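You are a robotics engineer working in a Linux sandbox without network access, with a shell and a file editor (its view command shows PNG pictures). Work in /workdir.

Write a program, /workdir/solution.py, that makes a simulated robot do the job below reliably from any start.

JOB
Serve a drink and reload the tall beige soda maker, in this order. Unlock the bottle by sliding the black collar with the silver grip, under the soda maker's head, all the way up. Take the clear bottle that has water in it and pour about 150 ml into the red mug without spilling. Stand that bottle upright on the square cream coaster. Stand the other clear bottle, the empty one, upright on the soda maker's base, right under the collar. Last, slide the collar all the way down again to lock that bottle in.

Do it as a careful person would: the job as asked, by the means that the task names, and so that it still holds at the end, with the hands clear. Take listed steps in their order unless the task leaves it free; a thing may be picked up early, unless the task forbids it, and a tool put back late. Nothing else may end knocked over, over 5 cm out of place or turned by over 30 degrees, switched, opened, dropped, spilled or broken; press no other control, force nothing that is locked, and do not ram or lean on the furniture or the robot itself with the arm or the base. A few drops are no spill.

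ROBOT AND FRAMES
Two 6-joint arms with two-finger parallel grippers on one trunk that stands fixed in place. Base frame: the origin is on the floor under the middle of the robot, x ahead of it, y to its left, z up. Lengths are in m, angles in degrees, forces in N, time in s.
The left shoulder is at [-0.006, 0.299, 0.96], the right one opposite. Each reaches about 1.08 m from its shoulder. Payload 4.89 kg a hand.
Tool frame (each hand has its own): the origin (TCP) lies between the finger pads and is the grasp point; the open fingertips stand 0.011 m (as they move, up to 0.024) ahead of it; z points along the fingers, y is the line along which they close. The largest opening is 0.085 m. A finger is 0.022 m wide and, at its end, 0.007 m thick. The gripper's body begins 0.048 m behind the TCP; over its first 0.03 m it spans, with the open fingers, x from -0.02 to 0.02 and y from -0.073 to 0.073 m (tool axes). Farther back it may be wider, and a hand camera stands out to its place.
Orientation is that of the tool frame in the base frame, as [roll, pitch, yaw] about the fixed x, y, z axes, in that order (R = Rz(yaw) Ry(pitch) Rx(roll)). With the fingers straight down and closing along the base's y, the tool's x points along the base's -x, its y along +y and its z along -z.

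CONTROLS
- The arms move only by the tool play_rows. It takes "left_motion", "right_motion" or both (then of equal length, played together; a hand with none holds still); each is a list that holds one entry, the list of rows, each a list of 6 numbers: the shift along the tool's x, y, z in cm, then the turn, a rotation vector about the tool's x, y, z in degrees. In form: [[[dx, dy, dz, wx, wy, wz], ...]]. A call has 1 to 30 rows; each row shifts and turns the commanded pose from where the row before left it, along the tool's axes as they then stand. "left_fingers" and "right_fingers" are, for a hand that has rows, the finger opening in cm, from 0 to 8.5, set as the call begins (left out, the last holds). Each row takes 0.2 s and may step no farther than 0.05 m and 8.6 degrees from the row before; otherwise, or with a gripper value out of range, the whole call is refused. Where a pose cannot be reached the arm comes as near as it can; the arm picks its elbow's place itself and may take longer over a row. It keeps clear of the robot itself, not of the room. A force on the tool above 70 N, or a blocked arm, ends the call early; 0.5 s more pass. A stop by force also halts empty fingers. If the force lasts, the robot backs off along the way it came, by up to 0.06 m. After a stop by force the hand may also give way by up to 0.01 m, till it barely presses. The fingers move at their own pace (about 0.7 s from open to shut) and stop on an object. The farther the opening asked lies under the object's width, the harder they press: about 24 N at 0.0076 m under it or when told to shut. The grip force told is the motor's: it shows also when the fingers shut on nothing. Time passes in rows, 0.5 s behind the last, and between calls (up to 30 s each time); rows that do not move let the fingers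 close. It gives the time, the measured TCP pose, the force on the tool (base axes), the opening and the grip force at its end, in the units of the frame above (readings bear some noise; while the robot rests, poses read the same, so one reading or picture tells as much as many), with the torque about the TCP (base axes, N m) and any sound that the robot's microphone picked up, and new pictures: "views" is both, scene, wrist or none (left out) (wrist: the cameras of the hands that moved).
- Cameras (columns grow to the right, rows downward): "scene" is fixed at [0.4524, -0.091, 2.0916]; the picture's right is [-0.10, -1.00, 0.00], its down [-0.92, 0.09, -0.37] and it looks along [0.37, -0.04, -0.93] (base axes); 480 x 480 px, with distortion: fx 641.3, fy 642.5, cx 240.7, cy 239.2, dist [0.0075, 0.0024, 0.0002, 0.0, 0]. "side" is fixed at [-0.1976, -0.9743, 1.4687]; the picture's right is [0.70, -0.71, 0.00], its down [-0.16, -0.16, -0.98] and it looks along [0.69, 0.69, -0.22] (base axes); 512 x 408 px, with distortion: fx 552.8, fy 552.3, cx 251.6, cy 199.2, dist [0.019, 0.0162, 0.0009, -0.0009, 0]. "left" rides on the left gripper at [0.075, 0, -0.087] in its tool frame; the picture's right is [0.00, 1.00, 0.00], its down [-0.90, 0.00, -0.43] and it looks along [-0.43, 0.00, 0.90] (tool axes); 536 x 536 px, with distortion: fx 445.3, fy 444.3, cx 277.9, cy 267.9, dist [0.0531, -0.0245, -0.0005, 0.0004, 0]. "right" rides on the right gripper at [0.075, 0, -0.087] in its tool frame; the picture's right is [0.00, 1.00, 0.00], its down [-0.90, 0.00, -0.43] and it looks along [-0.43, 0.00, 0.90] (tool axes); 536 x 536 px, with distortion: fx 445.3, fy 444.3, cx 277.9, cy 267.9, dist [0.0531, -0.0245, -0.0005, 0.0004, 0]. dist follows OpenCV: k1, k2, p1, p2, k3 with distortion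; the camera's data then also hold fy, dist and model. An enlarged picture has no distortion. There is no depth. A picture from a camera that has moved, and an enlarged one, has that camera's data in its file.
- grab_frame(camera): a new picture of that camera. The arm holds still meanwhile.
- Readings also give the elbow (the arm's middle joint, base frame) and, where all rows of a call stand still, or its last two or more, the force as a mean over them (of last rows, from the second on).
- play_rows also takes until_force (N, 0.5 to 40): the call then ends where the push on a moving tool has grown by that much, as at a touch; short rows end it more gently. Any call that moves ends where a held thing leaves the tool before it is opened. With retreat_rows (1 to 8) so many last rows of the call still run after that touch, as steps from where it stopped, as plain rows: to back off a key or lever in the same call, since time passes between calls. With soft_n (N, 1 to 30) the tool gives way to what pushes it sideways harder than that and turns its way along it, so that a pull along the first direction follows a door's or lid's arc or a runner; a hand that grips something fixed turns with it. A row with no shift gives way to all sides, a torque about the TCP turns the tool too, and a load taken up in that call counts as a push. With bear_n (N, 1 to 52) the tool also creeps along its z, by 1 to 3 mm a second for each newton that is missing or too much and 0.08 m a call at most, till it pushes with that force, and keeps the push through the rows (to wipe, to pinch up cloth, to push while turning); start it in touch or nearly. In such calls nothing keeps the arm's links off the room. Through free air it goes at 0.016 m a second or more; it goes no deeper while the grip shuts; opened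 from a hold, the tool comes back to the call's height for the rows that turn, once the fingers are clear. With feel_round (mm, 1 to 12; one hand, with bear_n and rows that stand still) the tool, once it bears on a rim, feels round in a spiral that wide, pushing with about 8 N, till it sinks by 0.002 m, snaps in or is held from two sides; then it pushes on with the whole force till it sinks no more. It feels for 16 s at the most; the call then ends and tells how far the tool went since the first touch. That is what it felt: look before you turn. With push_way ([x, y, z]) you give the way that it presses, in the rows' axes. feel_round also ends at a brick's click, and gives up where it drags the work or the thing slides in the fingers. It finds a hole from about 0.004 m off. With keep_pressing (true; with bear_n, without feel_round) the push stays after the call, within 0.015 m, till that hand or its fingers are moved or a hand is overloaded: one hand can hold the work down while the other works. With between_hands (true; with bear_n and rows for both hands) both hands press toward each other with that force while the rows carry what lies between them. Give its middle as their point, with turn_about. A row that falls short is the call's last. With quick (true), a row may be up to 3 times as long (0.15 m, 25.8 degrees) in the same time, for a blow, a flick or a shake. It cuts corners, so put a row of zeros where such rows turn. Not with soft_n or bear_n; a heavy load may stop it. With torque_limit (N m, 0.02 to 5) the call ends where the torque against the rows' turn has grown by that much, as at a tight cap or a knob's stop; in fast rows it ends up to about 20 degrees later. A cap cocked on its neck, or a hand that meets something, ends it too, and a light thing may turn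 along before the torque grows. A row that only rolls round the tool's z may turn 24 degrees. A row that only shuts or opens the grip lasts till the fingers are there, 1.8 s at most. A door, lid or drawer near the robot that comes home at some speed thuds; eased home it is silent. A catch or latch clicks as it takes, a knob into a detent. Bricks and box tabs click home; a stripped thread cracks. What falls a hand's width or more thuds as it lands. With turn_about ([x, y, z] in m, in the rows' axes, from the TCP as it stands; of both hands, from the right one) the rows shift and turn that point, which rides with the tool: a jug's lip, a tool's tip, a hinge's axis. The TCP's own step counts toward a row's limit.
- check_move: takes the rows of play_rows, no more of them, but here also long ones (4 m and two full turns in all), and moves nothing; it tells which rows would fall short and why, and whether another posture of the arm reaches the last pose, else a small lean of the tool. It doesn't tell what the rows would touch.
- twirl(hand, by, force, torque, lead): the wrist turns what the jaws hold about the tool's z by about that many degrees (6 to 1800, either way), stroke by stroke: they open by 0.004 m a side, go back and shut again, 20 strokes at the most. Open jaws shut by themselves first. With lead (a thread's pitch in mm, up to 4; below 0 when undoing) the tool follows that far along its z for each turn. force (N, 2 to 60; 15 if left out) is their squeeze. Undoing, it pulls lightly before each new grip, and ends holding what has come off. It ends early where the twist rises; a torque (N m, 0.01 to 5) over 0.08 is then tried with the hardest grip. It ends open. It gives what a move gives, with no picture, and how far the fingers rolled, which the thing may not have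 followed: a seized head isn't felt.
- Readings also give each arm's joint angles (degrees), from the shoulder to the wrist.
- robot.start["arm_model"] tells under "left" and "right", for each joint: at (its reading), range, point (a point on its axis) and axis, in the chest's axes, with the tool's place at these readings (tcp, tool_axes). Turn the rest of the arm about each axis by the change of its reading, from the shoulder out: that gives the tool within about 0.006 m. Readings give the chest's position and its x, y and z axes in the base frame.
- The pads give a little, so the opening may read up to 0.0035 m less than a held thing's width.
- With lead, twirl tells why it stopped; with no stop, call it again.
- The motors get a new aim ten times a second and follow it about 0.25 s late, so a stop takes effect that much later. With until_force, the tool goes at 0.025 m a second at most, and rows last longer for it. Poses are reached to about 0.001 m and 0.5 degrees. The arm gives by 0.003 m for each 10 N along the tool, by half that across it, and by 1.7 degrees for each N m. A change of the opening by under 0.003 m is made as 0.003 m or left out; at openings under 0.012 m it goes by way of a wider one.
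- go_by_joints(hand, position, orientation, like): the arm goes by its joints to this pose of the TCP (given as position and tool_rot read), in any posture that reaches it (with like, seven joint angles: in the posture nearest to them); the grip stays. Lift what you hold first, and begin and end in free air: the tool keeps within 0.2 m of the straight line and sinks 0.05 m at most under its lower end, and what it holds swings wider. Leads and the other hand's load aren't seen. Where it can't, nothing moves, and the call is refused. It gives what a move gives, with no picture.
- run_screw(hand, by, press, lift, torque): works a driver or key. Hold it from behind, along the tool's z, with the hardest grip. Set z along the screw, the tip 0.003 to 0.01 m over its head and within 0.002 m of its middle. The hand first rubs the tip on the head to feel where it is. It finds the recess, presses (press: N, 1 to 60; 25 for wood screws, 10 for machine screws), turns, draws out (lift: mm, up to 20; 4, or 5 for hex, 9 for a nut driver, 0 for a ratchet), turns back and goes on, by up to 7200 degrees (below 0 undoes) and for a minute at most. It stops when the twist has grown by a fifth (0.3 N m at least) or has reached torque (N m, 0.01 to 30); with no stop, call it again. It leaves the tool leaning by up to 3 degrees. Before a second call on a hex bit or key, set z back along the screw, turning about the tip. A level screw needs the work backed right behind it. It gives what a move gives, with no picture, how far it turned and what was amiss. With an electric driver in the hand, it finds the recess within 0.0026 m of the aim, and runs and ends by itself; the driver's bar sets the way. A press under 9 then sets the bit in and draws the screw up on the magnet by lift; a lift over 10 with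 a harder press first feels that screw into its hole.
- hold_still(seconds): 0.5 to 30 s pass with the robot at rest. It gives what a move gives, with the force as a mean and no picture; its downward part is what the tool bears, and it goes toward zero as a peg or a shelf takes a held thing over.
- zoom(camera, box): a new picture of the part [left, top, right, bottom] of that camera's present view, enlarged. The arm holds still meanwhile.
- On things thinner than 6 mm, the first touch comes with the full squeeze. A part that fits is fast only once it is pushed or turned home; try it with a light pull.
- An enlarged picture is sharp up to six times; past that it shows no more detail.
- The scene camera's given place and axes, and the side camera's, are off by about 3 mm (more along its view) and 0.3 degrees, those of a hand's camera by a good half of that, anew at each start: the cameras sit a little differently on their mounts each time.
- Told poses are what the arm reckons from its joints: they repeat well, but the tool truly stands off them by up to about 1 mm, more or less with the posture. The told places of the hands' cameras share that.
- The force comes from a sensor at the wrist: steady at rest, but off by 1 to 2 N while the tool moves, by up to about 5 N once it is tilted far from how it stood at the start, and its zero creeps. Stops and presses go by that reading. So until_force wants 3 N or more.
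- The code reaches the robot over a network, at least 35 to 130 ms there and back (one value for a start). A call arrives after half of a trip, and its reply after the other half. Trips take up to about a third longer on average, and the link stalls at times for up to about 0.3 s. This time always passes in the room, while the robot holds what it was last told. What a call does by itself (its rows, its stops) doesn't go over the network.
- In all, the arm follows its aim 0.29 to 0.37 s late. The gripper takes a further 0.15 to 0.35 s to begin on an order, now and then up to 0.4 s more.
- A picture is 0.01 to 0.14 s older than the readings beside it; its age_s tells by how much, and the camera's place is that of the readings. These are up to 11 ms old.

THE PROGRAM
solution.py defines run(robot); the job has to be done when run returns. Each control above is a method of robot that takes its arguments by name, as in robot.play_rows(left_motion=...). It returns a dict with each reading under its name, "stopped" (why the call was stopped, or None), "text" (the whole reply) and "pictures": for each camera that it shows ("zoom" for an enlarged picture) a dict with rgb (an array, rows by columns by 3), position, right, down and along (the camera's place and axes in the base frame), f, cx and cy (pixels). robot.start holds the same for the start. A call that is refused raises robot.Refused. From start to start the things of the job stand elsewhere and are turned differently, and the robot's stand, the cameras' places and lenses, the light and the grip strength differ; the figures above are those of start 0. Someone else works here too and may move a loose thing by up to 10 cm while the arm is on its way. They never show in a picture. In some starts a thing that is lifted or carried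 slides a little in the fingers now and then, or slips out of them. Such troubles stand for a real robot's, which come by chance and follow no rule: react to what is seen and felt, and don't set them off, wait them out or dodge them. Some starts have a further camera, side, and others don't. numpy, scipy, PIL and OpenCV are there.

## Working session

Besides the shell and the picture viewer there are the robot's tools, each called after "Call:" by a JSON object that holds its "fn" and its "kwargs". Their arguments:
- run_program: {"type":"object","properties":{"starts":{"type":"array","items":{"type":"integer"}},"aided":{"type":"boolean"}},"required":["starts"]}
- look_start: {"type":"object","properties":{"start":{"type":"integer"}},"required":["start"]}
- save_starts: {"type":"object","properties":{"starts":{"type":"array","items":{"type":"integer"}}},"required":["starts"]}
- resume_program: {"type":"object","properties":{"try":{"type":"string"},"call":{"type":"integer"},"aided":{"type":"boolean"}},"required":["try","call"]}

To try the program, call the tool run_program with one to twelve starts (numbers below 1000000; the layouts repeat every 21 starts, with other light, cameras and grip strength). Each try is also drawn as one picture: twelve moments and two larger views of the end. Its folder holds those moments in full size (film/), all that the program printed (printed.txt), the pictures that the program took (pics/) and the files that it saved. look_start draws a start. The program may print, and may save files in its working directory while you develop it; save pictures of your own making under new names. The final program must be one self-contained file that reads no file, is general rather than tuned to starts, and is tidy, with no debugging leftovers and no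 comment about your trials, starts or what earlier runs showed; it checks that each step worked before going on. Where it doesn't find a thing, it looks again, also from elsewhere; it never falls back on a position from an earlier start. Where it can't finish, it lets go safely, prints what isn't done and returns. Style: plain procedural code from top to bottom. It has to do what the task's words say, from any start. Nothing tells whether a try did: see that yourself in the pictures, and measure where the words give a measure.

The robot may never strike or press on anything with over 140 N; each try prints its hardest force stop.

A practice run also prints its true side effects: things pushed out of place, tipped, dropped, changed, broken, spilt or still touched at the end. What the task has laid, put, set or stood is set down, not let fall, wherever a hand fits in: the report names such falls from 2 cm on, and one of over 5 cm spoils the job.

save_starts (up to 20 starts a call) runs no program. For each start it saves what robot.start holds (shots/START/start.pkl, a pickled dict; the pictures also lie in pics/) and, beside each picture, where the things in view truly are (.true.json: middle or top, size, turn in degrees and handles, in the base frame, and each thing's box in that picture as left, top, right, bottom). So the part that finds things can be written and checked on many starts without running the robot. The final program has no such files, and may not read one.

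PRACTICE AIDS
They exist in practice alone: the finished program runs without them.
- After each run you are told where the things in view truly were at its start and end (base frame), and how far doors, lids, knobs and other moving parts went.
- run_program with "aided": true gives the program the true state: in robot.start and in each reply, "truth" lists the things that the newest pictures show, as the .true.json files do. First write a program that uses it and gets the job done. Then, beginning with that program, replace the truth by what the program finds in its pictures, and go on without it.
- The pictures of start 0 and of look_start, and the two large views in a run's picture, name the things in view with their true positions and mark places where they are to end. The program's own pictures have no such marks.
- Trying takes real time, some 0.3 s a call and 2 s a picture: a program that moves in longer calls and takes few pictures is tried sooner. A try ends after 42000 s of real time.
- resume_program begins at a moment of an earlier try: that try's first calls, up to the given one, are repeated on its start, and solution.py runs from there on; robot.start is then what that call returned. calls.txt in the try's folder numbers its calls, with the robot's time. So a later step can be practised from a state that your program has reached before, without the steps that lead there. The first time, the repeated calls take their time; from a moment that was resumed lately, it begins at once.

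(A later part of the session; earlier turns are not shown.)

```bash
cd /workdir && sed -n 905,1344p solution.py
```

```text
    """The millilitres in the gripped bottle, by the camera of the hand that grips it; None if they don't show."""
    for _ in range(3):
        picture, = pictures_of(job, None, cameras=[job['working']])
        score, volume = water_in(picture, *held_pose(job), least, most)
        if score > 0.14:
            return volume
    return None


def note_water(job, volume):
    """Once the pouring has begun, what the bottle now lacks has gone into the mug."""
    if volume is not None:
        job['poured'] += job['water'] - volume if job['poured'] else 0.0
        job['water'] = volume


def note_slide(job, slide):
    foot, axes = job['hold']
    job['hold'] = (foot - slide * axes[:, 2], axes)


def check_hold(job):
    """Note how far the bottle has slid down in the fingers, by its water level or else by its outline."""
    volume = water_seen(job, job['water'] - 270, job['water'] + 30) if sees_water(job) else None
    if volume is not None:
        slide = (job['water'] - volume) / ML_PER_M
    else:
        slide = slide_seen(job, pictures_of(job, held_pose(job)[0] + 0.1 * UP, cameras=OTHER))
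    note_slide(job, slide)


# ---------------------------------------------------------------- the collar

def collar_height(job, pictures):
    """How far the collar is raised."""
    def fit(lift):
        model = [(COLLAR + lift * UP, DARK, [HEAD])]
        return sum(match(picture, model, job['maker'], square(0.003, 0.001), 0.0015).max()
                   / np.linalg.norm(picture['position'] - job['maker']) for picture in pictures)

    return max(np.arange(0, COLLAR_TRAVEL + 0.0001, 0.001), key=fit)


def hold_maker_down(job, hand):
    """Press on the maker's base so that it can't tip; whether the hand got there."""
    take_posture(job, (hand, UNDER))
    fingers(job, hand, 0.0)
    other = (arm_of(job, OTHER[hand]), job['pose'][OTHER[hand]])
    for _, (back, over) in steadying_choices(job, hand, other)[:4]:
        if follow_route(job, hand, back):
            reach(job, hand, over, 0.01)
            reply = play(job, hand, [job['pose'][hand]] * 8, bear_n=22, push_way=(over[1].T @ -UP).tolist(),
                         keep_pressing=True)
            if not reply['stopped']:
                return True
            reach(job, hand, back, 0.01)
    return False


def push_collar(job, hand, raised, free, limit):
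    """Slide the pinched grip to that end and on to its stop, take the strain off, and note where it is."""
    sign, end = 1 if raised else -1, shifted(job['pose'][hand], (raised - job['raised']) * UP)
    push = abs(force_up(move(job, hand, end, 0.004, until_force=limit), hand) - free)
    job['drag'] = max(job['drag'], push)
    for _ in range(8):
        short = sign * (end[0] - job['pose'][hand][0])[2] + 0.002
        if short < 0.0005 or push > min(job['drag'] + 5, limit):
            break
        step = sign * min(short + 0.001, 0.004) * UP
        push = abs(force_up(move(job, hand, shifted(job['pose'][hand], step)), hand) - free)
    for _ in range(4):
        push = force_up(command(job, 'hold_still', seconds=0.5), hand) - free
        if abs(push) < 4:
            break
        move(job, hand, shifted(job['pose'][hand], (0.0002 if raised else 0.0004) * push * UP))
    short = sign * (end[0] - job['pose'][hand][0])[2]
    job['raised'] = raised if short < 0.003 else raised - sign * short


def slide_collar(job, raised):
    """Pinch the silver grip and slide the collar to that end; it has to be seen there, or felt there again."""
    for _ in range(5):
        for _, arm, heading, pitch, roll in collar_choices(job, raised)[:8]:
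            if travel(job, arm, collar_way(job, heading, pitch, roll, raised)[0]):
                break
        else:
            raise RuntimeError('no clear way to the collar')
        hand, helper = arm[0], OTHER[arm[0]]
        if not as_planned(job, 'maker'):
            continue
        way, before = collar_way(job, heading, pitch, roll, raised), job['raised']
        fingers(job, hand, 0.022)
        reach(job, hand, way[0])
        if move(job, hand, way[1], 0.015, until_force=4)['stopped']:
            reach(job, hand, shifted(job['pose'][hand], -0.004 * ahead(heading)))
        steady = not raised or hold_maker_down(job, helper)
        free = force_up(command(job, 'hold_still', seconds=0.5), hand)
        pinched = 0.005 < fingers(job, hand, 0.004) < 0.015
        if pinched:
            push_collar(job, hand, raised, free, 40 if steady else 17)
        fingers(job, hand, 0.022)
        if raised:
            reach(job, helper, shifted(job['pose'][helper], 0.02 * UP), 0.01)
            rest(job, helper)
            fingers(job, helper, OPEN)
        creep(job, hand, shifted(job['pose'][hand], -0.06 * ahead(heading)))
        pictures = pictures_of(job, job['maker'] + 0.2 * UP, cameras=OTHER)
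        seen = collar_height(job, pictures)
        if not pinched:
            job['raised'] = seen
        note_place(job, 'maker', pictures, [job['maker']])
        if pinched and job['raised'] == raised and (abs(seen - raised) < 0.008 or before == raised):
            return
    raise RuntimeError('the collar did not slide to its end')


# ---------------------------------------------------------------- the bottles

def approach(job, name, uses):
    """Bring an open hand before a bottle, for a grip that suits its uses: (grip, heading, spot)."""
    for _, grip, spot in taking_plans(job, name, uses)[:4]:
        _, arm, hold = GRIPS[grip]
        for _, heading in standing_choices(job, name, job[name], arm, hold)[:2]:
            if job['opening'][arm[0]] < OPEN - 0.002:
                fingers(job, arm[0], OPEN)
            if travel(job, arm, grasp_way(job[name], heading, hold)[0]):
                return grip, heading, spot
    raise RuntimeError(f'no clear way to the {name} bottle')


def lift(job, foot, heading):
    clear, lifted = setting_way(job, foot, heading, job['hold'])
    reach(job, job['working'], lifted, 0.006)
    creep(job, job['working'], clear)
    check_hold(job)


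def take(job, name, uses):
    """Take up a bottle; the spot to stand it on first if this grip doesn't serve, else None."""
    for _ in range(6):
        grip, heading, spot = approach(job, name, uses)
        _, (hand, _), hold = GRIPS[grip]
        if not as_planned(job, name):
            continue
        back, grasp = grasp_way(job[name], heading, hold)
        reach(job, hand, back)
        creep(job, hand, grasp)
        if abs(fingers(job, hand, 0.0) - 2 * np.interp(grip_height(hold), *PROFILE)) < 0.0055:
            job['held'], job['grip'], job['hold'] = name, grip, hold
            volume = water_seen(job, 150, 660) if sees_water(job) else job['water']
            if volume is not None:
                note_water(job, volume)
                lift(job, job[name], heading)
                return spot
            job['held'] = None
        fingers(job, hand, OPEN)
        reach(job, hand, back, 0.015)
    raise RuntimeError(f'the {name} bottle could not be gripped')


def lower(job, foot, heading):
    """Lower the held bottle till it stands, which also tells how far it has slid."""
    hand, stop = job['working'], np.inf
    unslid = job['hold'] if job['grip'] is None else GRIPS[job['grip']][2]
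    lowest = hand_for(unslid, foot - 0.02 * UP, turn(UP, heading))
    for _ in range(4):
        count = min(30, steps_between(job['pose'][hand], lowest, 0.001, 1))
        poses = zip(*between(job['pose'][hand], lowest, np.arange(1, count + 1) / count))
        reply = play(job, hand, list(poses), until_force=3.5)
        height = (held_pose(job)[0] - foot)[2]
        if reply['stopped'] and (abs(height) < 0.005 or stop - height < 0.002):
            return note_slide(job, height)
        stop = height
    raise RuntimeError(f'the {job["held"]} bottle found no ground')


def let_go(job, foot, heading):
    hand = job['working']
    job['released'] = job['pose'][hand]
    fingers(job, hand, OPEN)
    job['sightings'][job['held']] = {'set down': (foot[:2], np.eye(2) / 0.003 ** 2)}
    job[job['held']], job['held'] = foot, None
    reach(job, hand, shifted(job['pose'][hand], -STAND_OFF * ahead(heading)), 0.015)


def stand(job, base, spot=None):
    """Stand the held bottle on the coaster or the maker, or on a spot; the heading, or None if it didn't."""
    name, hand = job['held'], job['working']
    for _ in range(5):
        foot = uses_of(job, name)[-1] if base else spot
        for _, heading in standing_choices(job, name, foot, arm_of(job, hand), job['hold'])[:4]:
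            if travel(job, arm_of(job, hand), setting_way(job, foot, heading, job['hold'])[0]):
                break
        else:
            return None
        if as_planned(job, base or 'maker'):
            break
    else:
        return None
    if job['grip'] is not None:
        check_hold(job)
    foot = uses_of(job, name)[-1] if base else spot
    for pose in setting_way(job, foot, heading, job['hold']):
        creep(job, hand, pose)
    lower(job, foot, heading)
    if sees_water(job):
        note_water(job, water_seen(job, job['water'] - 50, job['water'] + 130))
        job['served'] = job['served'] and job['poured'] > SERVING - 20
        if base and not job['served']:
            return lift(job, foot, heading)
    let_go(job, foot, heading)
    find_all(job, name)
    return heading


def stand_anywhere(job):
    if all(stand(job, None, spot) is None for spot in free_spots(job, job['held'])):
        raise RuntimeError(f'no room to set the {job["held"]} bottle down')


def fetch(job, name, uses):
    """Get a bottle into a hand that can serve its next use, if need be by way of a spot on the counter."""
    for _ in range(4):
        if job['held']:
            plans = grip_plans(job, name, uses, np.where(np.arange(len(GRIPS)) == job['grip'], 0, np.inf))
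            spot = plans[0][2] if plans else None
        else:
            spot = take(job, name, uses)
        if spot is None:
            return
        if stand(job, None, spot) is None:
            stand_anywhere(job)
    raise RuntimeError(f'no grip on the {name} bottle serves')


def make_room(job):
    """Stand the empty bottle aside if the full one on the coaster would shut it in."""
    spot = spot_aside(job)
    if spot is not None:
        fetch(job, 'empty', [spot])
        if stand(job, None, spot) is None:
            stand_anywhere(job)


def deliver(job, name, base):
    """Stand a bottle on its base once the drink is served; the hand's heading there."""
    for _ in range(4):
        serve(job)
        fetch(job, name, uses_of(job, name))
        heading = stand(job, base)
        if heading is None and job['served']:
            stand_anywhere(job)
        elif heading is not None and np.linalg.norm(job[name] - uses_of(job, name)[-1]) < 0.015:
            return heading
    raise RuntimeError(f'the {name} bottle does not stand on the {base}')


def neck_offset(job):
    """The shift that brings the empty bottle right under the collar, from close-ups of both."""
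    sides, offsets, raised = [], [], job['raised'] * UP
    collar_sides = [(COLLAR + raised, DARK, [HEAD, COLLAR_GRIP + raised, rings((0.021, 0.0), (0.021, 0.5))])]
    middle = job['maker'] + 0.24 * UP
    for hand, picture in zip(OTHER, pictures_of(job, middle, cameras=OTHER)):
        u, v = project(picture, middle)
        half = 0.1 * picture['f'] / np.linalg.norm(middle - picture['position'])
        box = [int(u - half), int(v - half), int(u + half), int(v + half)]
        close = prepare(job, command(job, 'zoom', camera=hand, box=box)['pictures']['zoom'])
        side = ahead(heading_of(middle - close['position']) + 90)
        shifts = np.outer(np.arange(-0.012, 0.0121, 0.0003), side)
        collar, neck = (place + shifts[match(close, model, place, shifts, 0.001, marks=200).argmax()]
                        for model, place in ((collar_sides, job['maker']), (BOTTLE, job['empty'])))
        sides.append(side[:2])
        offsets.append(side @ (collar - neck))
    return np.r_[np.linalg.solve(sides, offsets), 0.0]


def reload(job):
    """Stand the empty bottle on the maker, and shift it till it is right under the collar."""
    heading = deliver(job, 'empty', 'maker')
    arm = arm_of(job, job['working'])
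    for tries_left in (2, 1, 0):
        park(job)
        offset = neck_offset(job)
        if np.linalg.norm(offset) < (0.0035 if tries_left else 0.006):
            return
        grasp, foot = job['released'], uses_of(job, 'empty')[0]
        if not tries_left or not travel(job, arm, shifted(grasp, -STAND_OFF * ahead(heading))):
            break
        creep(job, arm[0], grasp)
        fingers(job, arm[0], 0.0)
        job['held'] = 'empty'
        reach(job, arm[0], shifted(grasp, 0.005 * UP), 0.004)
        reach(job, arm[0], shifted(grasp, 0.005 * UP + offset), 0.004)
        lower(job, np.r_[held_pose(job)[0][:2], foot[2]], heading)
        let_go(job, foot, heading)
    raise RuntimeError('the empty bottle does not stand right under the collar')


# ---------------------------------------------------------------- pouring

def mug_has_moved(job):
    score, place, _ = search(job, 'mug', pictures_of(job, None), job['mug'] + square(0.1, 0.1))
    return score > 1.3 * ENOUGH['mug'] and np.linalg.norm(place - job['mug']) > 0.015


def tip(job, heading, side, wanted):
    """Tip the bottle till about so much has run out, as felt by its weight, and right it again; that amount.

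    Water only runs well while some of it, the lag, stands above the lip.
    """
    hand = job['working']

    def tilt_through(tilts):
        reply = play(job, hand, pouring_way(job, heading, side, job['hold'], tilts))
        if reply['stopped']:
            raise RuntimeError(f'the pouring was {reply["stopped"]}')

    def weigh():
        reply = command(job, 'hold_still', seconds=0.5)
        return reply['t'], -force_up(reply, hand) / 0.00981

    brink = tilt_that_keeps(job['water']) - 4
    tilt = min(tilt_that_keeps(job['water'] - wanted - job['lag']), 96)
    righting = brink * (1 - np.sin(np.linspace(0, np.pi / 2, 25)[1:]) ** 1.5)
    tilt_through(brink * (1 - np.cos(np.linspace(0, np.pi, 25)[1:])) / 2)
    if mug_has_moved(job):
        tilt_through(righting)
        return 0.0
    tilt_through(np.linspace(brink, tilt, int((tilt - brink) / 1.5) + 2)[1:])
    log = [weigh()]
    for _ in range(9):
        log.append(weigh())
        first, rate = ((a[1] - b[1]) / (b[0] - a[0]) for a, b in (log[:2], log[-2:]))
        missing = wanted - (1.7 * first + log[0][1] - log[-1][1] + 0.8 * rate)
        if missing < max(0.8 * rate, 2):
            time.sleep(float(np.clip(missing / max(rate, 2), 0, 1)))
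            break
    else:
        job['lag'] += min(missing, 30)
    tilt_through(np.r_[np.linspace(tilt, brink, 6)[1:], righting])
    return wanted - missing


def serve(job):
    """Pour a serving into the mug, each time most of what is missing, and check it by the water left."""
    checked = False
    for _ in range(10):
        if job['served']:
            return
        fetch(job, 'full', uses_of(job, 'full'))
        arm = arm_of(job, job['working'])
        for _, heading, side in pouring_choices(job, arm, job['hold'])[:4]:
            if travel(job, arm, pouring_way(job, heading, side, job['hold'], [0])[0]):
                break
        else:
            stand_anywhere(job)
            continue
        if not as_planned(job, 'mug'):
            continue
        if not checked:
            check_hold(job)
        checked = True
        reach(job, arm[0], pouring_way(job, heading, side, job['hold'], [0])[0])
        felt = tip(job, heading, side, 0.8 * (SERVING - job['poured']))
        job['water'], job['poured'] = job['water'] - felt, job['poured'] + felt
        note_water(job, water_seen(job, job['water'] - 120, job['water'] + felt + 10))
        job['served'] = job['poured'] > SERVING - 10
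    raise RuntimeError('the mug did not get its serving')


# ---------------------------------------------------------------- the job

def set_down(job):
    """Set down a bottle that may have slipped: to its neck, onto the counter or out of the fingers."""
    command(job, 'hold_still', seconds=1.0)
    name, width = job['held'], job['opening'][job['working']]
    if slipped(job):
        note_slide(job, np.interp(width, [0.036, 0.08], [0.208, 0.158]) - grip_height(job['hold']))
        job['grip'] = None
    foot, axes = held_pose(job)
    ground, heading = ground_under(job, foot), heading_of(axes[:, 0])
    level = np.linalg.norm((ground - job['maker'])[:2]) < 0.02 or room_at(job, name, ground[None])[0] > 0.04
    if width > 0.025:
        if not level or foot[2] > ground[2] + 0.03:
            return stand_anywhere(job)
        lower(job, ground, heading)
    let_go(job, ground, heading)
    find(job, name)


def recover(job):
    """After a mishap: set down what is held, or let go of what is pinched, and take the hands away."""
    hand = job['working']
    if job['held']:
        set_down(job)
    elif hand:
        fingers(job, hand, min(job['opening'][hand] + 0.012, OPEN))
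        place, axes = job['pose'][hand]
        move(job, hand, (place - 0.06 * ahead(heading_of(axes[:, 2])), axes), 0.015, until_force=6)
    park(job)
    for hand in job['wrist']:
        rest(job, hand)


def succeeds(job, step, *arguments):
    try:
        step(job, *arguments)
        return True
    except (RuntimeError, job['robot'].Refused) as trouble:
        print(f'Trouble: {trouble}.')
        return False


def attempt(job, step, arguments):
    """Do a step, afresh if it goes wrong; whether it is done."""
    for _ in range(4):
        if succeeds(job, step, *arguments):
            return True
        if not any(succeeds(job, recover) for _ in range(3)):
            break
    return False


def run(robot):
    job = {'robot': robot, 'pose': {}, 'opening': {}, 'wrist': {}, 'sightings': {}, 'shunned': [], 'goal': None,
           'working': None, 'held': None, 'hold': None, 'grip': None, 'raised': 0.0, 'drag': 0.0,
           'lag': 75.0, 'water': 0.0, 'poured': 0.0, 'served': False}
    steps = [('find the things', survey),
             ('unlock the bottle', slide_collar, COLLAR_TRAVEL),
             ('make room', make_room),
             ('pour the drink', serve),
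             ('stand the bottle on the coaster', deliver, 'full', 'coaster'),
             ('stand the empty bottle under the collar', reload),
             ('lock it in', slide_collar, 0.0),
             ('clear the hands', park)]
    for number, (_, step, *arguments) in enumerate(steps):
        if not attempt(job, step, arguments):
            print('Not done: ' + '; '.join(step[0] for step in steps[number:]) + '.')
            return
    print(f'Done: about {job["poured"]:.0f} ml served, and the soda maker is reloaded.')
```

Call:
{"fn": "run_program", "kwargs": {"starts": [525,526,527,528,529,530,531,532,533,534,535,536]}}

```text
start 525: the program ran to its end; ended at 324 s after 171 calls; force stops 0; side effects: none; picture: runs/027_start525/film.png
truly, at the start (base frame, m): bottle collar middle [0.968, -0.024, 1.159], slid to 0.046 (shut 0.0, open 0.046); soda bottle middle [0.985, -0.024, 1.031], turned 0.0 degrees; mug middle [0.797, -0.325, 0.942], turned -32.0 degrees; transfer coaster middle [0.96, 0.119, 0.902], turned 42.0 degrees; soda bottle middle [1.035, -0.158, 1.011], turned -170.0 degrees; soda maker seat top [0.985, -0.024, 0.921], turned -90.0 degrees
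truly, at the end (base frame, m): bottle collar middle [0.968, -0.024, 1.159], slid to 0.046 (shut 0.0, open 0.046); soda bottle middle [0.956, 0.118, 1.016], turned 36.0 degrees; mug middle [0.797, -0.325, 0.942], turned -32.0 degrees; transfer coaster middle [0.96, 0.119, 0.902], turned 42.0 degrees; soda bottle middle [0.985, -0.024, 1.031], turned -139.0 degrees; soda maker seat top [0.985, -0.024, 0.921], turned -90.0 degrees
truly, parts that move: bottle collar slides from 0 (shut) to 46 (open) mm: 46 at the start, 0 to 46 on the way, 46 at the end; soda maker gas key slides from 0 (shut) to 8 (open) mm: -0 at the start, -0 to -0 on the way, -0 at the end; citrus press lever turns from 0 (shut) to 60 (open) degrees: -0 at the start, -0 to -0 on the way, -0 at the end; baking counter first fourth drawer slides from 0 (shut) to 432 (open) mm: 0 at the start, 0 to 0 on the way, 0 at the end; coffee mill crank turns from 0 (shut) to 360 (open) degrees: -0 at the start, -0 to -0 on the way, -0 at the end; baking counter first third drawer slides from 0 (shut) to 432 (open) mm: 0 at the start, 0 to 0 on the way, 0 at the end; milk frother key slides from 0 (shut) to 3 (open) mm: -0 at the start, -0 to -0 on the way, -0 at the end
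Done: about 172 ml served, and the soda maker is reloaded.

start 526: the program ran to its end; ended at 350 s after 188 calls; force stops 0; side effects: none; picture: runs/027_start526/film.png
truly, at the start (base frame, m): bottle collar middle [0.908, 0.07, 1.159], slid to 0.046 (shut 0.0, open 0.046); soda bottle middle [0.925, 0.07, 1.031], turned 0.0 degrees; mug middle [0.717, -0.392, 0.942], turned -91.0 degrees; transfer coaster middle [0.704, 0.066, 0.902], turned -62.0 degrees; soda bottle middle [0.796, -0.081, 1.011], turned -129.0 degrees; soda maker seat top [0.925, 0.07, 0.921], turned -90.0 degrees
truly, at the end (base frame, m): bottle collar middle [0.908, 0.07, 1.159], slid to 0.046 (shut 0.0, open 0.046); soda bottle middle [0.705, 0.066, 1.016], turned 17.0 degrees; mug middle [0.717, -0.392, 0.942], turned -91.0 degrees; transfer coaster middle [0.704, 0.066, 0.902], turned -62.0 degrees; soda bottle middle [0.925, 0.07, 1.031], turned -105.0 degrees; soda maker seat top [0.925, 0.07, 0.921], turned -90.0 degrees
truly, parts that move: bottle collar slides from 0 (shut) to 46 (open) mm: 46 at the start, -0 to 46 on the way, 46 at the end; soda maker gas key slides from 0 (shut) to 8 (open) mm: -0 at the start, -0 to -0 on the way, -0 at the end; citrus press lever turns from 0 (shut) to 60 (open) degrees: -0 at the start, -0 to -0 on the way, -0 at the end; baking counter first fourth drawer slides from 0 (shut) to 432 (open) mm: 0 at the start, 0 to 0 on the way, 0 at the end; coffee mill crank turns from 0 (shut) to 360 (open) degrees: -0 at the start, -0 to -0 on the way, -0 at the end; baking counter first third drawer slides from 0 (shut) to 432 (open) mm: 0 at the start, 0 to 0 on the way, 0 at the end
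Done: about 141 ml served, and the soda maker is reloaded.

start 527: the program ran to its end; ended at 355 s after 189 calls; force stops 0; side effects: none; picture: runs/027_start527/film.png
truly, at the start (base frame, m): bottle collar middle [0.918, 0.02, 1.159], slid to 0.046 (shut 0.0, open 0.046); soda bottle middle [0.935, 0.02, 1.031], turned 0.0 degrees; mug middle [0.704, -0.091, 0.942], turned -67.0 degrees; transfer coaster middle [0.751, 0.087, 0.902], turned 156.0 degrees; soda bottle middle [0.974, -0.117, 1.011], turned -66.0 degrees; soda maker seat top [0.935, 0.02, 0.921], turned -90.0 degrees
truly, at the end (base frame, m): bottle collar middle [0.918, 0.02, 1.159], slid to 0.046 (shut 0.0, open 0.046); soda bottle middle [0.752, 0.088, 1.016], turned 15.0 degrees; mug middle [0.704, -0.091, 0.942], turned -67.0 degrees; transfer coaster middle [0.751, 0.087, 0.902], turned 156.0 degrees; soda bottle middle [0.933, 0.021, 1.031], turned -58.0 degrees; soda maker seat top [0.935, 0.02, 0.921], turned -90.0 degrees
truly, parts that move: bottle collar slides from 0 (shut) to 46 (open) mm: 46 at the start, -0 to 46 on the way, 46 at the end; soda maker gas key slides from 0 (shut) to 8 (open) mm: -0 at the start, -0 to -0 on the way, -0 at the end; citrus press lever turns from 0 (shut) to 60 (open) degrees: -0 at the start, -0 to -0 on the way, -0 at the end; baking counter first fourth drawer slides from 0 (shut) to 432 (open) mm: 0 at the start, 0 to 0 on the way, 0 at the end; coffee mill crank turns from 0 (shut) to 360 (open) degrees: -0 at the start, -0 to -0 on the way, -0 at the end; baking counter first third drawer slides from 0 (shut) to 432 (open) mm: 0 at the start, 0 to 0 on the way, 0 at the end
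Done: about 139 ml served, and the soda maker is reloaded.

start 528: the program ran to its end; ended at 322 s after 174 calls; force stops 0; side effects: none; picture: runs/027_start528/film.png
truly, at the start (base frame, m): bottle collar middle [1.018, 0.07, 1.159], slid to 0.046 (shut 0.0, open 0.046); soda bottle middle [1.035, 0.07, 1.031], turned 0.0 degrees; mug middle [0.802, -0.242, 0.942], turned 99.0 degrees; transfer coaster middle [0.723, 0.13, 0.902], turned 57.0 degrees; soda bottle middle [0.896, -0.035, 1.011], turned -92.0 degrees; soda maker seat top [1.035, 0.07, 0.921], turned -90.0 degrees
truly, at the end (base frame, m): bottle collar middle [1.018, 0.07, 1.159], slid to 0.046 (shut 0.0, open 0.046); soda bottle middle [0.722, 0.13, 1.016], turned 23.0 degrees; mug middle [0.802, -0.242, 0.942], turned 99.0 degrees; transfer coaster middle [0.723, 0.13, 0.902], turned 57.0 degrees; soda bottle middle [1.034, 0.068, 1.031], turned -47.0 degrees; soda maker seat top [1.035, 0.07, 0.921], turned -90.0 degrees
truly, parts that move: bottle collar slides from 0 (shut) to 46 (open) mm: 46 at the start, -0 to 46 on the way, 46 at the end; soda maker gas key slides from 0 (shut) to 8 (open) mm: -0 at the start, -0 to -0 on the way, -0 at the end; citrus press lever turns from 0 (shut) to 60 (open) degrees: -0 at the start, -0 to -0 on the way, -0 at the end; coffee mill crank turns from 0 (shut) to 360 (open) degrees: -0 at the start, -0 to -0 on the way, -0 at the end; baking counter first fourth drawer slides from 0 (shut) to 432 (open) mm: 0 at the start, 0 to 0 on the way, 0 at the end; milk frother key slides from 0 (shut) to 3 (open) mm: -0 at the start, -0 to -0 on the way, -0 at the end
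Done: about 155 ml served, and the soda maker is reloaded.

start 529: the program ran to its end; ended at 353 s after 187 calls; force stops 0; side effects: none; picture: runs/027_start529/film.png
truly, at the start (base frame, m): bottle collar middle [0.968, 0.091, 1.159], slid to 0.046 (shut 0.0, open 0.046); soda bottle middle [0.985, 0.091, 1.031], turned 0.0 degrees; mug middle [0.765, -0.267, 0.942], turned -16.0 degrees; transfer coaster middle [0.807, 0.102, 0.902], turned -160.0 degrees; soda bottle middle [1.026, -0.031, 1.011], turned 169.0 degrees; soda maker seat top [0.985, 0.091, 0.921], turned -90.0 degrees
truly, at the end (base frame, m): bottle collar middle [0.968, 0.09, 1.159], slid to 0.046 (shut 0.0, open 0.046); soda bottle middle [0.808, 0.098, 1.016], turned 1.0 degrees; mug middle [0.765, -0.267, 0.942], turned -16.0 degrees; transfer coaster middle [0.807, 0.102, 0.902], turned -160.0 degrees; soda bottle middle [0.983, 0.089, 1.031], turned -176.0 degrees; soda maker seat top [0.985, 0.091, 0.921], turned -90.0 degrees
truly, parts that move: bottle collar slides from 0 (shut) to 46 (open) mm: 46 at the start, -0 to 46 on the way, 46 at the end; soda maker gas key slides from 0 (shut) to 8 (open) mm: -0 at the start, -0 to -0 on the way, -0 at the end; coffee mill crank turns from 0 (shut) to 360 (open) degrees: -0 at the start, -0 to -0 on the way, -0 at the end; citrus press lever turns from 0 (shut) to 60 (open) degrees: -0 at the start, -0 to -0 on the way, -0 at the end; baking counter first fourth drawer slides from 0 (shut) to 432 (open) mm: 0 at the start, 0 to 0 on the way, 0 at the end; baking counter first third drawer slides from 0 (shut) to 432 (open) mm: 0 at the start, 0 to 0 on the way, 0 at the end
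Trouble: the left hand was stopped in row 5 (left hand): the force on the tool changed by as much as was asked; the commanded pose now lies on the row's line, as far along as the tool got.
Done: about 130 ml served, and the soda maker is reloaded.

start 530: the program ran to its end; ended at 340 s after 182 calls; force stops 0; side effects: none; picture: runs/027_start530/film.png
truly, at the start (base frame, m): bottle collar middle [0.924, 0.07, 1.159], slid to 0.046 (shut 0.0, open 0.046); soda bottle middle [0.941, 0.07, 1.031], turned 0.0 degrees; mug middle [0.762, -0.303, 0.942], turned 67.0 degrees; transfer coaster middle [0.665, 0.128, 0.902], turned -3.0 degrees; soda bottle middle [0.897, -0.073, 1.011], turned -115.0 degrees; soda maker seat top [0.941, 0.07, 0.921], turned -90.0 degrees
truly, at the end (base frame, m): bottle collar middle [0.924, 0.07, 1.159], slid to 0.046 (shut 0.0, open 0.046); soda bottle middle [0.666, 0.129, 1.016], turned 15.0 degrees; mug middle [0.762, -0.303, 0.942], turned 67.0 degrees; transfer coaster middle [0.665, 0.128, 0.902], turned -3.0 degrees; soda bottle middle [0.941, 0.069, 1.031], turned -92.0 degrees; soda maker seat top [0.941, 0.07, 0.921], turned -90.0 degrees
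truly, parts that move: bottle collar slides from 0 (shut) to 46 (open) mm: 46 at the start, -0 to 46 on the way, 46 at the end; soda maker gas key slides from 0 (shut) to 8 (open) mm: -0 at the start, -0 to -0 on the way, -0 at the end; citrus press lever turns from 0 (shut) to 60 (open) degrees: -0 at the start, -0 to -0 on the way, -0 at the end; baking counter first fourth drawer slides from 0 (shut) to 432 (open) mm: 0 at the start, 0 to 0 on the way, 0 at the end; coffee mill crank turns from 0 (shut) to 360 (open) degrees: -0 at the start, -0 to -0 on the way, -0 at the end; baking counter first third drawer slides from 0 (shut) to 432 (open) mm: 0 at the start, 0 to 0 on the way, 0 at the end; milk frother key slides from 0 (shut) to 3 (open) mm: -0 at the start, -0 to -0 on the way, -0 at the end
Done: about 153 ml served, and the soda maker is reloaded.

start 531: the program ran to its end; ended at 319 s after 169 calls; force stops 0; side effects: none; picture: runs/027_start531/film.png
truly, at the start (base frame, m): bottle collar middle [0.968, 0.097, 1.159], slid to 0.046 (shut 0.0, open 0.046); soda bottle middle [0.985, 0.097, 1.031], turned 0.0 degrees; mug middle [0.764, -0.028, 0.942], turned -150.0 degrees; transfer coaster middle [0.703, 0.142, 0.902], turned 111.0 degrees; soda bottle middle [0.93, -0.114, 1.011], turned 86.0 degrees; soda maker seat top [0.985, 0.097, 0.921], turned -90.0 degrees
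truly, at the end (base frame, m): bottle collar middle [0.968, 0.097, 1.159], slid to 0.046 (shut 0.0, open 0.046); soda bottle middle [0.703, 0.141, 1.016], turned 6.0 degrees; mug middle [0.764, -0.028, 0.942], turned -150.0 degrees; transfer coaster middle [0.703, 0.142, 0.902], turned 111.0 degrees; soda bottle middle [0.985, 0.097, 1.031], turned 102.0 degrees; soda maker seat top [0.985, 0.097, 0.921], turned -90.0 degrees
truly, parts that move: bottle collar slides from 0 (shut) to 46 (open) mm: 46 at the start, -0 to 46 on the way, 46 at the end; soda maker gas key slides from 0 (shut) to 8 (open) mm: -0 at the start, -0 to -0 on the way, -0 at the end; coffee mill crank turns from 0 (shut) to 360 (open) degrees: -0 at the start, -0 to -0 on the way, -0 at the end; citrus press lever turns from 0 (shut) to 60 (open) degrees: -0 at the start, -0 to -0 on the way, -0 at the end; baking counter first fourth drawer slides from 0 (shut) to 432 (open) mm: 0 at the start, 0 to 0 on the way, 0 at the end
Done: about 153 ml served, and the soda maker is reloaded.

start 532: the program ran to its end; ended at 325 s after 178 calls; force stops 0; side effects: none; picture: runs/027_start532/film.png
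truly, at the start (base frame, m): bottle collar middle [0.968, 0.012, 1.159], slid to 0.046 (shut 0.0, open 0.046); soda bottle middle [0.985, 0.012, 1.031], turned 0.0 degrees; mug middle [0.684, -0.072, 0.942], turned 146.0 degrees; transfer coaster middle [0.785, 0.093, 0.902], turned 89.0 degrees; soda bottle middle [0.859, -0.062, 1.011], turned 90.0 degrees; soda maker seat top [0.985, 0.012, 0.921], turned -90.0 degrees
truly, at the end (base frame, m): bottle collar middle [0.968, 0.012, 1.159], slid to 0.046 (shut 0.0, open 0.046); soda bottle middle [0.783, 0.091, 1.016], turned 37.0 degrees; mug middle [0.684, -0.072, 0.942], turned 146.0 degrees; transfer coaster middle [0.785, 0.093, 0.902], turned 89.0 degrees; soda bottle middle [0.986, 0.012, 1.031], turned 60.0 degrees; soda maker seat top [0.985, 0.012, 0.921], turned -90.0 degrees
truly, parts that move: bottle collar slides from 0 (shut) to 46 (open) mm: 46 at the start, -0 to 46 on the way, 46 at the end; soda maker gas key slides from 0 (shut) to 8 (open) mm: -0 at the start, -0 to -0 on the way, -0 at the end; citrus press lever turns from 0 (shut) to 60 (open) degrees: -0 at the start, -0 to -0 on the way, -0 at the end; baking counter first fourth drawer slides from 0 (shut) to 432 (open) mm: 0 at the start, 0 to 0 on the way, 0 at the end; coffee mill crank turns from 0 (shut) to 360 (open) degrees: -0 at the start, -0 to -0 on the way, -0 at the end; baking counter first third drawer slides from 0 (shut) to 432 (open) mm: 0 at the start, 0 to 0 on the way, 0 at the end
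Done: about 150 ml served, and the soda maker is reloaded.

start 533: the program ran to its end; ended at 398 s after 218 calls; force stops 0; side effects: none; picture: runs/027_start533/film.png
truly, at the start (base frame, m): bottle collar middle [0.926, 0.02, 1.159], slid to 0.046 (shut 0.0, open 0.046); soda bottle middle [0.943, 0.02, 1.031], turned 0.0 degrees; mug middle [0.736, -0.314, 0.942], turned 35.0 degrees; transfer coaster middle [0.74, 0.072, 0.902], turned -119.0 degrees; soda bottle middle [0.902, -0.147, 1.011], turned 27.0 degrees; soda maker seat top [0.943, 0.02, 0.921], turned -90.0 degrees
truly, at the end (base frame, m): bottle collar middle [0.926, 0.02, 1.159], slid to 0.046 (shut 0.0, open 0.046); soda bottle middle [0.744, 0.07, 1.016], turned 0.0 degrees; mug middle [0.736, -0.314, 0.942], turned 35.0 degrees; transfer coaster middle [0.74, 0.072, 0.902], turned -119.0 degrees; soda bottle middle [0.943, 0.018, 1.031], turned 57.0 degrees; soda maker seat top [0.943, 0.02, 0.921], turned -90.0 degrees
truly, parts that move: bottle collar slides from 0 (shut) to 46 (open) mm: 46 at the start, -0 to 46 on the way, 46 at the end; soda maker gas key slides from 0 (shut) to 8 (open) mm: -0 at the start, -0 to -0 on the way, -0 at the end; citrus press lever turns from 0 (shut) to 60 (open) degrees: -0 at the start, -0 to -0 on the way, -0 at the end; baking counter first fourth drawer slides from 0 (shut) to 432 (open) mm: 0 at the start, 0 to 0 on the way, 0 at the end; coffee mill crank turns from 0 (shut) to 360 (open) degrees: -0 at the start, -0 to -0 on the way, -0 at the end; baking counter first third drawer slides from 0 (shut) to 432 (open) mm: 0 at the start, 0 to 0 on the way, 0 at the end
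Done: about 150 ml served, and the soda maker is reloaded.

start 534: the program ran to its end; ended at 321 s after 172 calls; force stops 0; side effects: none; picture: runs/027_start534/film.png
truly, at the start (base frame, m): bottle collar middle [0.968, -0.029, 1.159], slid to 0.046 (shut 0.0, open 0.046); soda bottle middle [0.985, -0.029, 1.031], turned 0.0 degrees; mug middle [0.74, -0.17, 0.942], turned -81.0 degrees; transfer coaster middle [0.782, 0.121, 0.902], turned -84.0 degrees; soda bottle middle [0.862, -0.127, 1.011], turned 90.0 degrees; soda maker seat top [0.985, -0.029, 0.921], turned -90.0 degrees
truly, at the end (base frame, m): bottle collar middle [0.968, -0.029, 1.159], slid to 0.046 (shut 0.0, open 0.046); soda bottle middle [0.781, 0.121, 1.016], turned 30.0 degrees; mug middle [0.74, -0.17, 0.942], turned -81.0 degrees; transfer coaster middle [0.782, 0.121, 0.902], turned -84.0 degrees; soda bottle middle [0.983, -0.028, 1.031], turned 23.0 degrees; soda maker seat top [0.985, -0.029, 0.921], turned -90.0 degrees
truly, parts that move: bottle collar slides from 0 (shut) to 46 (open) mm: 46 at the start, -0 to 46 on the way, 46 at the end; citrus press lever turns from 0 (shut) to 60 (open) degrees: -0 at the start, -0 to -0 on the way, -0 at the end; soda maker gas key slides from 0 (shut) to 8 (open) mm: -0 at the start, -0 to -0 on the way, -0 at the end; baking counter first fourth drawer slides from 0 (shut) to 432 (open) mm: 0 at the start, 0 to 0 on the way, 0 at the end; coffee mill crank turns from 0 (shut) to 360 (open) degrees: -0 at the start, -0 to -0 on the way, -0 at the end; baking counter first third drawer slides from 0 (shut) to 432 (open) mm: 0 at the start, 0 to 0 on the way, 0 at the end
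Done: about 145 ml served, and the soda maker is reloaded.

start 535: the program ran to its end; ended at 375 s after 199 calls; force stops 0; side effects: none; picture: runs/027_start535/film.png
truly, at the start (base frame, m): bottle collar middle [0.968, 0.074, 1.159], slid to 0.046 (shut 0.0, open 0.046); soda bottle middle [0.985, 0.074, 1.031], turned 0.0 degrees; mug middle [0.787, -0.359, 0.942], turned -91.0 degrees; transfer coaster middle [0.759, 0.175, 0.902], turned 115.0 degrees; soda bottle middle [1.028, -0.046, 1.011], turned -2.0 degrees; soda maker seat top [0.985, 0.074, 0.921], turned -90.0 degrees
truly, at the end (base frame, m): bottle collar middle [0.968, 0.074, 1.159], slid to 0.046 (shut 0.0, open 0.046); soda bottle middle [0.758, 0.175, 1.016], turned 20.0 degrees; mug middle [0.787, -0.359, 0.942], turned -91.0 degrees; transfer coaster middle [0.759, 0.175, 0.902], turned 115.0 degrees; soda bottle middle [0.986, 0.073, 1.031], turned 13.0 degrees; soda maker seat top [0.985, 0.074, 0.921], turned -90.0 degrees
truly, parts that move: bottle collar slides from 0 (shut) to 46 (open) mm: 46 at the start, -0 to 46 on the way, 46 at the end; soda maker gas key slides from 0 (shut) to 8 (open) mm: -0 at the start, -0 to -0 on the way, -0 at the end; citrus press lever turns from 0 (shut) to 60 (open) degrees: -0 at the start, -0 to -0 on the way, -0 at the end; baking counter first fourth drawer slides from 0 (shut) to 432 (open) mm: 0 at the start, 0 to 0 on the way, 0 at the end; baking counter first third drawer slides from 0 (shut) to 432 (open) mm: 0 at the start, 0 to 0 on the way, 0 at the end; milk frother key slides from 0 (shut) to 3 (open) mm: -0 at the start, -0 to -0 on the way, -0 at the end; coffee mill crank turns from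 0 (shut) to 360 (open) degrees: -0 at the start, -0 to -0 on the way, -0 at the end
Done: about 148 ml served, and the soda maker is reloaded.

start 536: the program ran to its end; ended at 348 s after 184 calls; force stops 0; side effects: none; picture: runs/027_start536/film.png
truly, at the start (base frame, m): bottle collar middle [0.968, 0.15, 1.159], slid to 0.046 (shut 0.0, open 0.046); soda bottle middle [0.985, 0.15, 1.031], turned 0.0 degrees; mug middle [0.833, -0.064, 0.942], turned -3.0 degrees; transfer coaster middle [0.705, 0.104, 0.902], turned -161.0 degrees; soda bottle middle [1.027, -0.018, 1.011], turned -20.0 degrees; soda maker seat top [0.985, 0.15, 0.921], turned -90.0 degrees
truly, at the end (base frame, m): bottle collar middle [0.969, 0.15, 1.159], slid to 0.046 (shut 0.0, open 0.046); soda bottle middle [0.708, 0.104, 1.016], turned 0.0 degrees; mug middle [0.833, -0.064, 0.942], turned -3.0 degrees; transfer coaster middle [0.705, 0.104, 0.902], turned -161.0 degrees; soda bottle middle [0.983, 0.149, 1.031], turned 7.0 degrees; soda maker seat top [0.986, 0.15, 0.921], turned -90.0 degrees
truly, parts that move: bottle collar slides from 0 (shut) to 46 (open) mm: 46 at the start, -0 to 46 on the way, 46 at the end; soda maker gas key slides from 0 (shut) to 8 (open) mm: -0 at the start, -0 to -0 on the way, -0 at the end; citrus press lever turns from 0 (shut) to 60 (open) degrees: -0 at the start, -0 to -0 on the way, -0 at the end; baking counter first fourth drawer slides from 0 (shut) to 432 (open) mm: 0 at the start, 0 to 0 on the way, 0 at the end; coffee mill crank turns from 0 (shut) to 360 (open) degrees: -0 at the start, -0 to -0 on the way, -0 at the end; baking counter first third drawer slides from 0 (shut) to 432 (open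) mm: 0 at the start, 0 to 0 on the way, 0 at the end; milk frother key slides from 0 (shut) to 3 (open) mm: -0 at the start, -0 to -0 on the way, -0 at the end
Done: about 145 ml served, and the soda maker is reloaded.
```

```bash
cd /workdir/dev && cat t46.py && timeout 550 python t46.py 027
```

```text
from rp import *
for run in sys.argv[1:]:
    print(run)
    for f in sorted(glob.glob('/workdir/runs/%s/pics/*_left.png'%run))[5:]:
        p=load(f);C=np.c_[p['right'],p['down'],p['along']];R=C@np.linalg.inv(np.array([[0,1,0],[-.9026,0,-.4305],[-.4305,0,.9026]]).T)
        tcp=p['position']-R@[0.075,0,-0.087]
        if R[2,0]<0.99 or tcp[2]>1.2: continue
        job={'pose':{'left':(tcp,R),'right':(np.array([0.3,-0.5,1.5]),R)},'opening':{'left':0.078,'right':0.085},'wrist':{'left':OVER,'right':UNDER},'working':'left','hold':GRIPS[0][2]}
        note_slide(job,0.029);q=prepare(job,p);s,v=water_in(q,*held_pose(job),150,660)
        if s>0.13: print('  ',f[-12:-9],tcp.round(3),'water %.0f score %.2f'%(v,s),'foot %.1f'%(1000*(held_pose(job)[0][2]-0.9)))
027
```

```bash
cd /workdir && ls runs/027_start525 runs/027_start525/pics | head -150; cat runs/027_start525/calls.txt | cut -c1-170 | sed -n 55,125p
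```

```text
runs/027_start525:
calls.txt
film
film.png
pics
printed.txt
solution.py

runs/027_start525/pics:
000_left.json
000_left.png
000_right.json
000_right.png
000_scene.json
000_scene.png
000_side.json
000_side.png
003_left.json
003_left.png
004_right.json
004_right.png
005_scene.json
005_scene.png
011_left.json
011_left.png
012_right.json
012_right.png
013_scene.json
013_scene.png
049_left.json
049_left.png
050_right.json
050_right.png
057_left.json
057_left.png
058_right.json
058_right.png
059_scene.json
059_scene.png
064_left.json
064_left.png
068_left.json
068_left.png
072_left.json
072_left.png
073_right.json
073_right.png
074_scene.json
074_scene.png
075_left.json
075_left.png
079_left.json
079_left.png
080_right.json
080_right.png
081_scene.json
081_scene.png
096_left.json
096_left.png
098_left.json
098_left.png
099_right.json
099_right.png
100_scene.json
100_scene.png
103_left.json
103_left.png
104_right.json
104_right.png
105_scene.json
105_scene.png
111_left.json
111_left.png
116_left.json
116_left.png
117_right.json
117_right.png
118_scene.json
118_scene.png
119_left.json
119_left.png
124_left.json
124_left.png
127_left.json
127_left.png
128_right.json
128_right.png
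129_scene.json
129_scene.png
136_left.json
136_left.png
137_right.json
137_right.png
138_scene.json
138_scene.png
145_left.json
145_left.png
146_right.json
146_right.png
149_left.json
149_left.png
150_right.json
150_right.png
151_scene.json
151_scene.png
153_left.json
153_left.png
154_right.json
154_right.png
161_left.json
161_left.png
162_right.json
162_right.png
163_scene.json
163_scene.png
167_left.json
167_left.png
168_right.json
168_right.png
169_zoom.json
169_zoom.png
170_zoom.json
170_zoom.png
174_left.json
174_left.png
175_right.json
175_right.png
176_scene.json
176_scene.png
195_left.json
195_left.png
196_right.json
196_right.png
55 126.2 s play_rows
56 128.5 s play_rows
57 128.7 s grab_frame
58 128.8 s grab_frame
59 129.0 s grab_frame
60 130.2 s grab_frame
61 132.4 s play_rows
62 138.0 s play_rows
63 138.1 s grab_frame
64 138.2 s grab_frame
65 138.4 s grab_frame
66 140.9 s play_rows
67 142.0 s hold_still
68 143.1 s hold_still
69 144.2 s hold_still
70 145.4 s hold_still
71 146.5 s hold_still
72 147.7 s hold_still
73 148.8 s hold_still
74 149.9 s hold_still
75 151.1 s hold_still
76 152.2 s hold_still
77 158.7 s play_rows
78 158.8 s grab_frame
79 162.1 s play_rows
80 162.2 s grab_frame
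81 162.3 s grab_frame
82 162.5 s grab_frame
83 165.1 s play_rows
84 170.7 s play_rows
85 170.8 s grab_frame
86 170.9 s grab_frame
87 171.1 s grab_frame
88 173.8 s play_rows
89 174.9 s hold_still
90 176.0 s hold_still
91 182.6 s play_rows
92 182.7 s grab_frame
93 187.2 s play_rows
94 189.4 s play_rows
95 192.3 s play_rows
96 192.4 s grab_frame
97 192.6 s grab_frame
98 192.7 s grab_frame
99 194.3 s grab_frame
100 196.4 s play_rows
101 198.6 s play_rows
102 203.3 s play_rows
103 203.4 s grab_frame
104 205.8 s play_rows
105 208.4 s play_rows
106 208.5 s grab_frame
107 208.6 s grab_frame
108 208.8 s grab_frame
109 213.0 s play_rows
110 218.2 s play_rows
111 222.2 s go_by_joints
112 227.8 s play_rows
113 229.1 s play_rows
114 229.3 s grab_frame
115 229.4 s grab_frame
116 229.6 s grab_frame
117 232.1 s play_rows
118 236.1 s play_rows
119 238.7 s play_rows
120 241.0 s play_rows
121 242.9 s play_rows
122 243.1 s grab_frame
123 243.2 s grab_frame
124 246.2 s play_rows
125 247.8 s play_rows
```

```bash
cd /workdir && ls -d runs/02[5-9]* ; ls -la --time-style=full-iso runs/027_start525 | head; ls -la --time-style=full-iso runs/027_start525/pics | awk '{print $6,$7,$9}' | grep png | sed -n '1,3p;55,90p'; tail -3 runs/027_start525/calls.txt; cmp runs/027_start525/solution.py solution.py && echo same; cd dev; cat rp.py | head -60
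```

```text
runs/025_start328
runs/025_start420
runs/025_start421
runs/025_start422
runs/025_start424
runs/025_start430
runs/025_start432
runs/025_start433
runs/025_start435
runs/025_start436
runs/025_start437
runs/025_start438
runs/026_start421
runs/026_start432
runs/026_start435
runs/027_start525
runs/027_start526
runs/027_start527
runs/027_start528
runs/027_start529
runs/027_start530
runs/027_start531
runs/027_start532
runs/027_start533
runs/027_start534
runs/027_start535
runs/027_start536
total 1208
drwxr-xr-x   4 agent agent    4096 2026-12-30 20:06:04.777836983 +0000 .
drwxr-xr-x 111 agent agent    4096 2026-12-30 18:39:37.537618194 +0000 ..
-rw-r--r--   1 agent agent    3692 1970-01-01 00:00:00.000000000 +0000 calls.txt
drwxr-xr-x   2 agent agent    4096 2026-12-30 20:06:04.565836974 +0000 film
-rw-r--r--   1 agent agent 1148825 1970-01-01 00:00:00.000000000 +0000 film.png
drwxr-xr-x   2 agent agent    4096 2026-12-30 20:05:10.906040240 +0000 pics
-rw-r--r--   1 agent agent      59 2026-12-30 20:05:20.022721111 +0000 printed.txt
-rw-r--r--   1 agent agent   60273 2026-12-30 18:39:31.496687471 +0000 solution.py
1970-01-01 00:00:00.000000000 000_left.png
1970-01-01 00:00:00.000000000 000_right.png
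1970-01-01 00:00:00.000000000 000_scene.png
1970-01-01 00:00:00.000000000 168_right.png
1970-01-01 00:00:00.000000000 169_zoom.png
1970-01-01 00:00:00.000000000 170_zoom.png
1970-01-01 00:00:00.000000000 174_left.png
1970-01-01 00:00:00.000000000 175_right.png
1970-01-01 00:00:00.000000000 176_scene.png
1970-01-01 00:00:00.000000000 195_left.png
1970-01-01 00:00:00.000000000 196_right.png
169 319.2 s grab_frame
170 319.4 s grab_frame
171 324.4 s play_rows
same
import pickle,glob,re,sys,json,builtins
import sol
from sol import *
from cam import load
print=builtins.print
np.set_printoptions(precision=3,suppress=True,linewidth=200)
def looks(run):
    d=glob.glob('/workdir/runs/%s'%run)[0]
    D=pickle.load(open(d+'/dbg.pkl','rb'))
    fs=[f for f in sorted(glob.glob(d+'/pics/*.png')) if '/000_' not in f]
    out={}
    for (n,cam,job,truth),f in zip(D['looks'],fs):
        out[n]=(f,cam,job,truth)
    return out,D
def pic(L,n):
    f,cam,job,truth=L[n]; return prepare(job,load(f))
def draw(p,items=(),gain=1.3):
    im=np.clip(p['rgb'][:,:,::-1]*gain,0,255).astype(np.uint8).copy()
    im[np.isnan(p['log'][...,0])]//=2; im[np.isnan(p['log'][...,0]),0]+=60
    for model,place,axes in items:
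        for part,_,_ in model:
            q,_=outline(p,part@axes.T+place,40)
            for u in project(p,q): cv2.circle(im,(int(round(u[0])),int(round(u[1]))),1,(0,255,255),-1)
    return im
def sheet(ims,n=4,S=400,out='/workdir/dev/g.png',labels=None):
    o=[]
    for i,im in enumerate(ims):
        sc=S/max(im.shape[:2]); im=cv2.resize(im,None,fx=sc,fy=sc,interpolation=cv2.INTER_AREA if sc<1 else cv2.INTER_CUBIC)
        z=np.zeros((S,S,3),np.uint8); z[:im.shape[0],:im.shape[1]]=im[:S,:S]
        if labels: cv2.putText(z,str(labels[i]),(5,18),0,0.55,(0,255,0),2)
        o.append(z)
    while len(o)%n: o.append(np.zeros_like(o[0]))
    cv2.imwrite(out,np.vstack([np.hstack(o[i:i+n]) for i in range(0,len(o),n)]))
I=np.eye(3)
def show(run,ns,n=4,S=400):
    L,D=looks(run);ims=[]
    for k in ns:
        job=L[k][2];it=[]
        for name in('maker','mug','full','empty'):
            if name in job: it.append((model_of(job,name),*(held_pose(job) if name==job['held'] else (job[name],I))))
        ims.append(draw(pic(L,k),it))
    sheet(ims,n,S,labels=['%d %s'%(k,L[k][1]) for k in ns])
if __name__=='__main__':
    if len(sys.argv)==2: print({k:v[1][0] for k,v in looks(sys.argv[1])[0].items()})
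    else: show(sys.argv[1],[int(a) for a in sys.argv[2:]],*( (3,536) if len(sys.argv)<=8 else (4,400)))
```

```bash
cd /workdir/dev && timeout 570 python t46.py 027_start525 027_start529 027_start527
```

```text
027_start525
   064 [ 0.986 -0.024  1.03 ] water 672 score 0.39 foot -9.0
   068 [0.895 0.014 1.059] water 672 score 0.40 foot 19.9
   072 [ 0.82  -0.223  1.123] water 669 score 0.39 foot 84.3
   075 [ 0.82  -0.223  1.123] water 669 score 0.39 foot 84.2
   096 [ 0.82  -0.223  1.123] water 547 score 0.36 foot 84.2
   098 [ 0.819 -0.223  1.124] water 549 score 0.34 foot 85.5
   111 [ 0.82  -0.223  1.124] water 497 score 0.31 foot 85.1
   116 [0.96  0.118 1.075] water 502 score 0.23 foot 35.9
   119 [0.96  0.118 1.075] water 502 score 0.24 foot 35.9
   124 [0.96  0.118 1.017] water 504 score 0.24 foot -22.5
027_start529
   063 [0.986 0.09  1.03 ] water 678 score 0.44 foot -9.0
   091 [0.968 0.093 1.03 ] water 676 score 0.38 foot -8.6
   095 [0.871 0.119 1.059] water 676 score 0.31 foot 20.0
   098 [ 0.746 -0.165  1.121] water 667 score 0.39 foot 82.1
   101 [ 0.745 -0.165  1.121] water 667 score 0.40 foot 82.0
   116 [ 0.748 -0.166  1.123] water 545 score 0.35 foot 84.0
   118 [ 0.748 -0.165  1.123] water 547 score 0.34 foot 84.1
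   130 [ 0.748 -0.165  1.124] water 506 score 0.29 foot 84.9
   134 [0.806 0.098 1.073] water 506 score 0.27 foot 34.3
   137 [0.806 0.098 1.073] water 506 score 0.27 foot 34.3
   142 [0.808 0.099 1.023] water 504 score 0.33 foot -15.7
027_start527
   067 [0.931 0.019 1.03 ] water 649 score 0.42 foot -9.0
   071 [0.835 0.045 1.059] water 647 score 0.38 foot 20.0
   076 [ 0.612 -0.121  1.122] water 647 score 0.45 foot 82.7
   085 [ 0.612 -0.121  1.121] water 651 score 0.47 foot 82.4
   097 [ 0.61  -0.121  1.121] water 554 score 0.39 foot 82.1
   100 [ 0.611 -0.121  1.122] water 556 score 0.36 foot 83.2
   116 [ 0.611 -0.121  1.122] water 504 score 0.34 foot 82.8
   120 [0.748 0.086 1.073] water 513 score 0.29 foot 33.9
   123 [0.748 0.086 1.073] water 513 score 0.29 foot 34.0
   127 [0.748 0.087 1.015] water 511 score 0.29 foot -24.0
```

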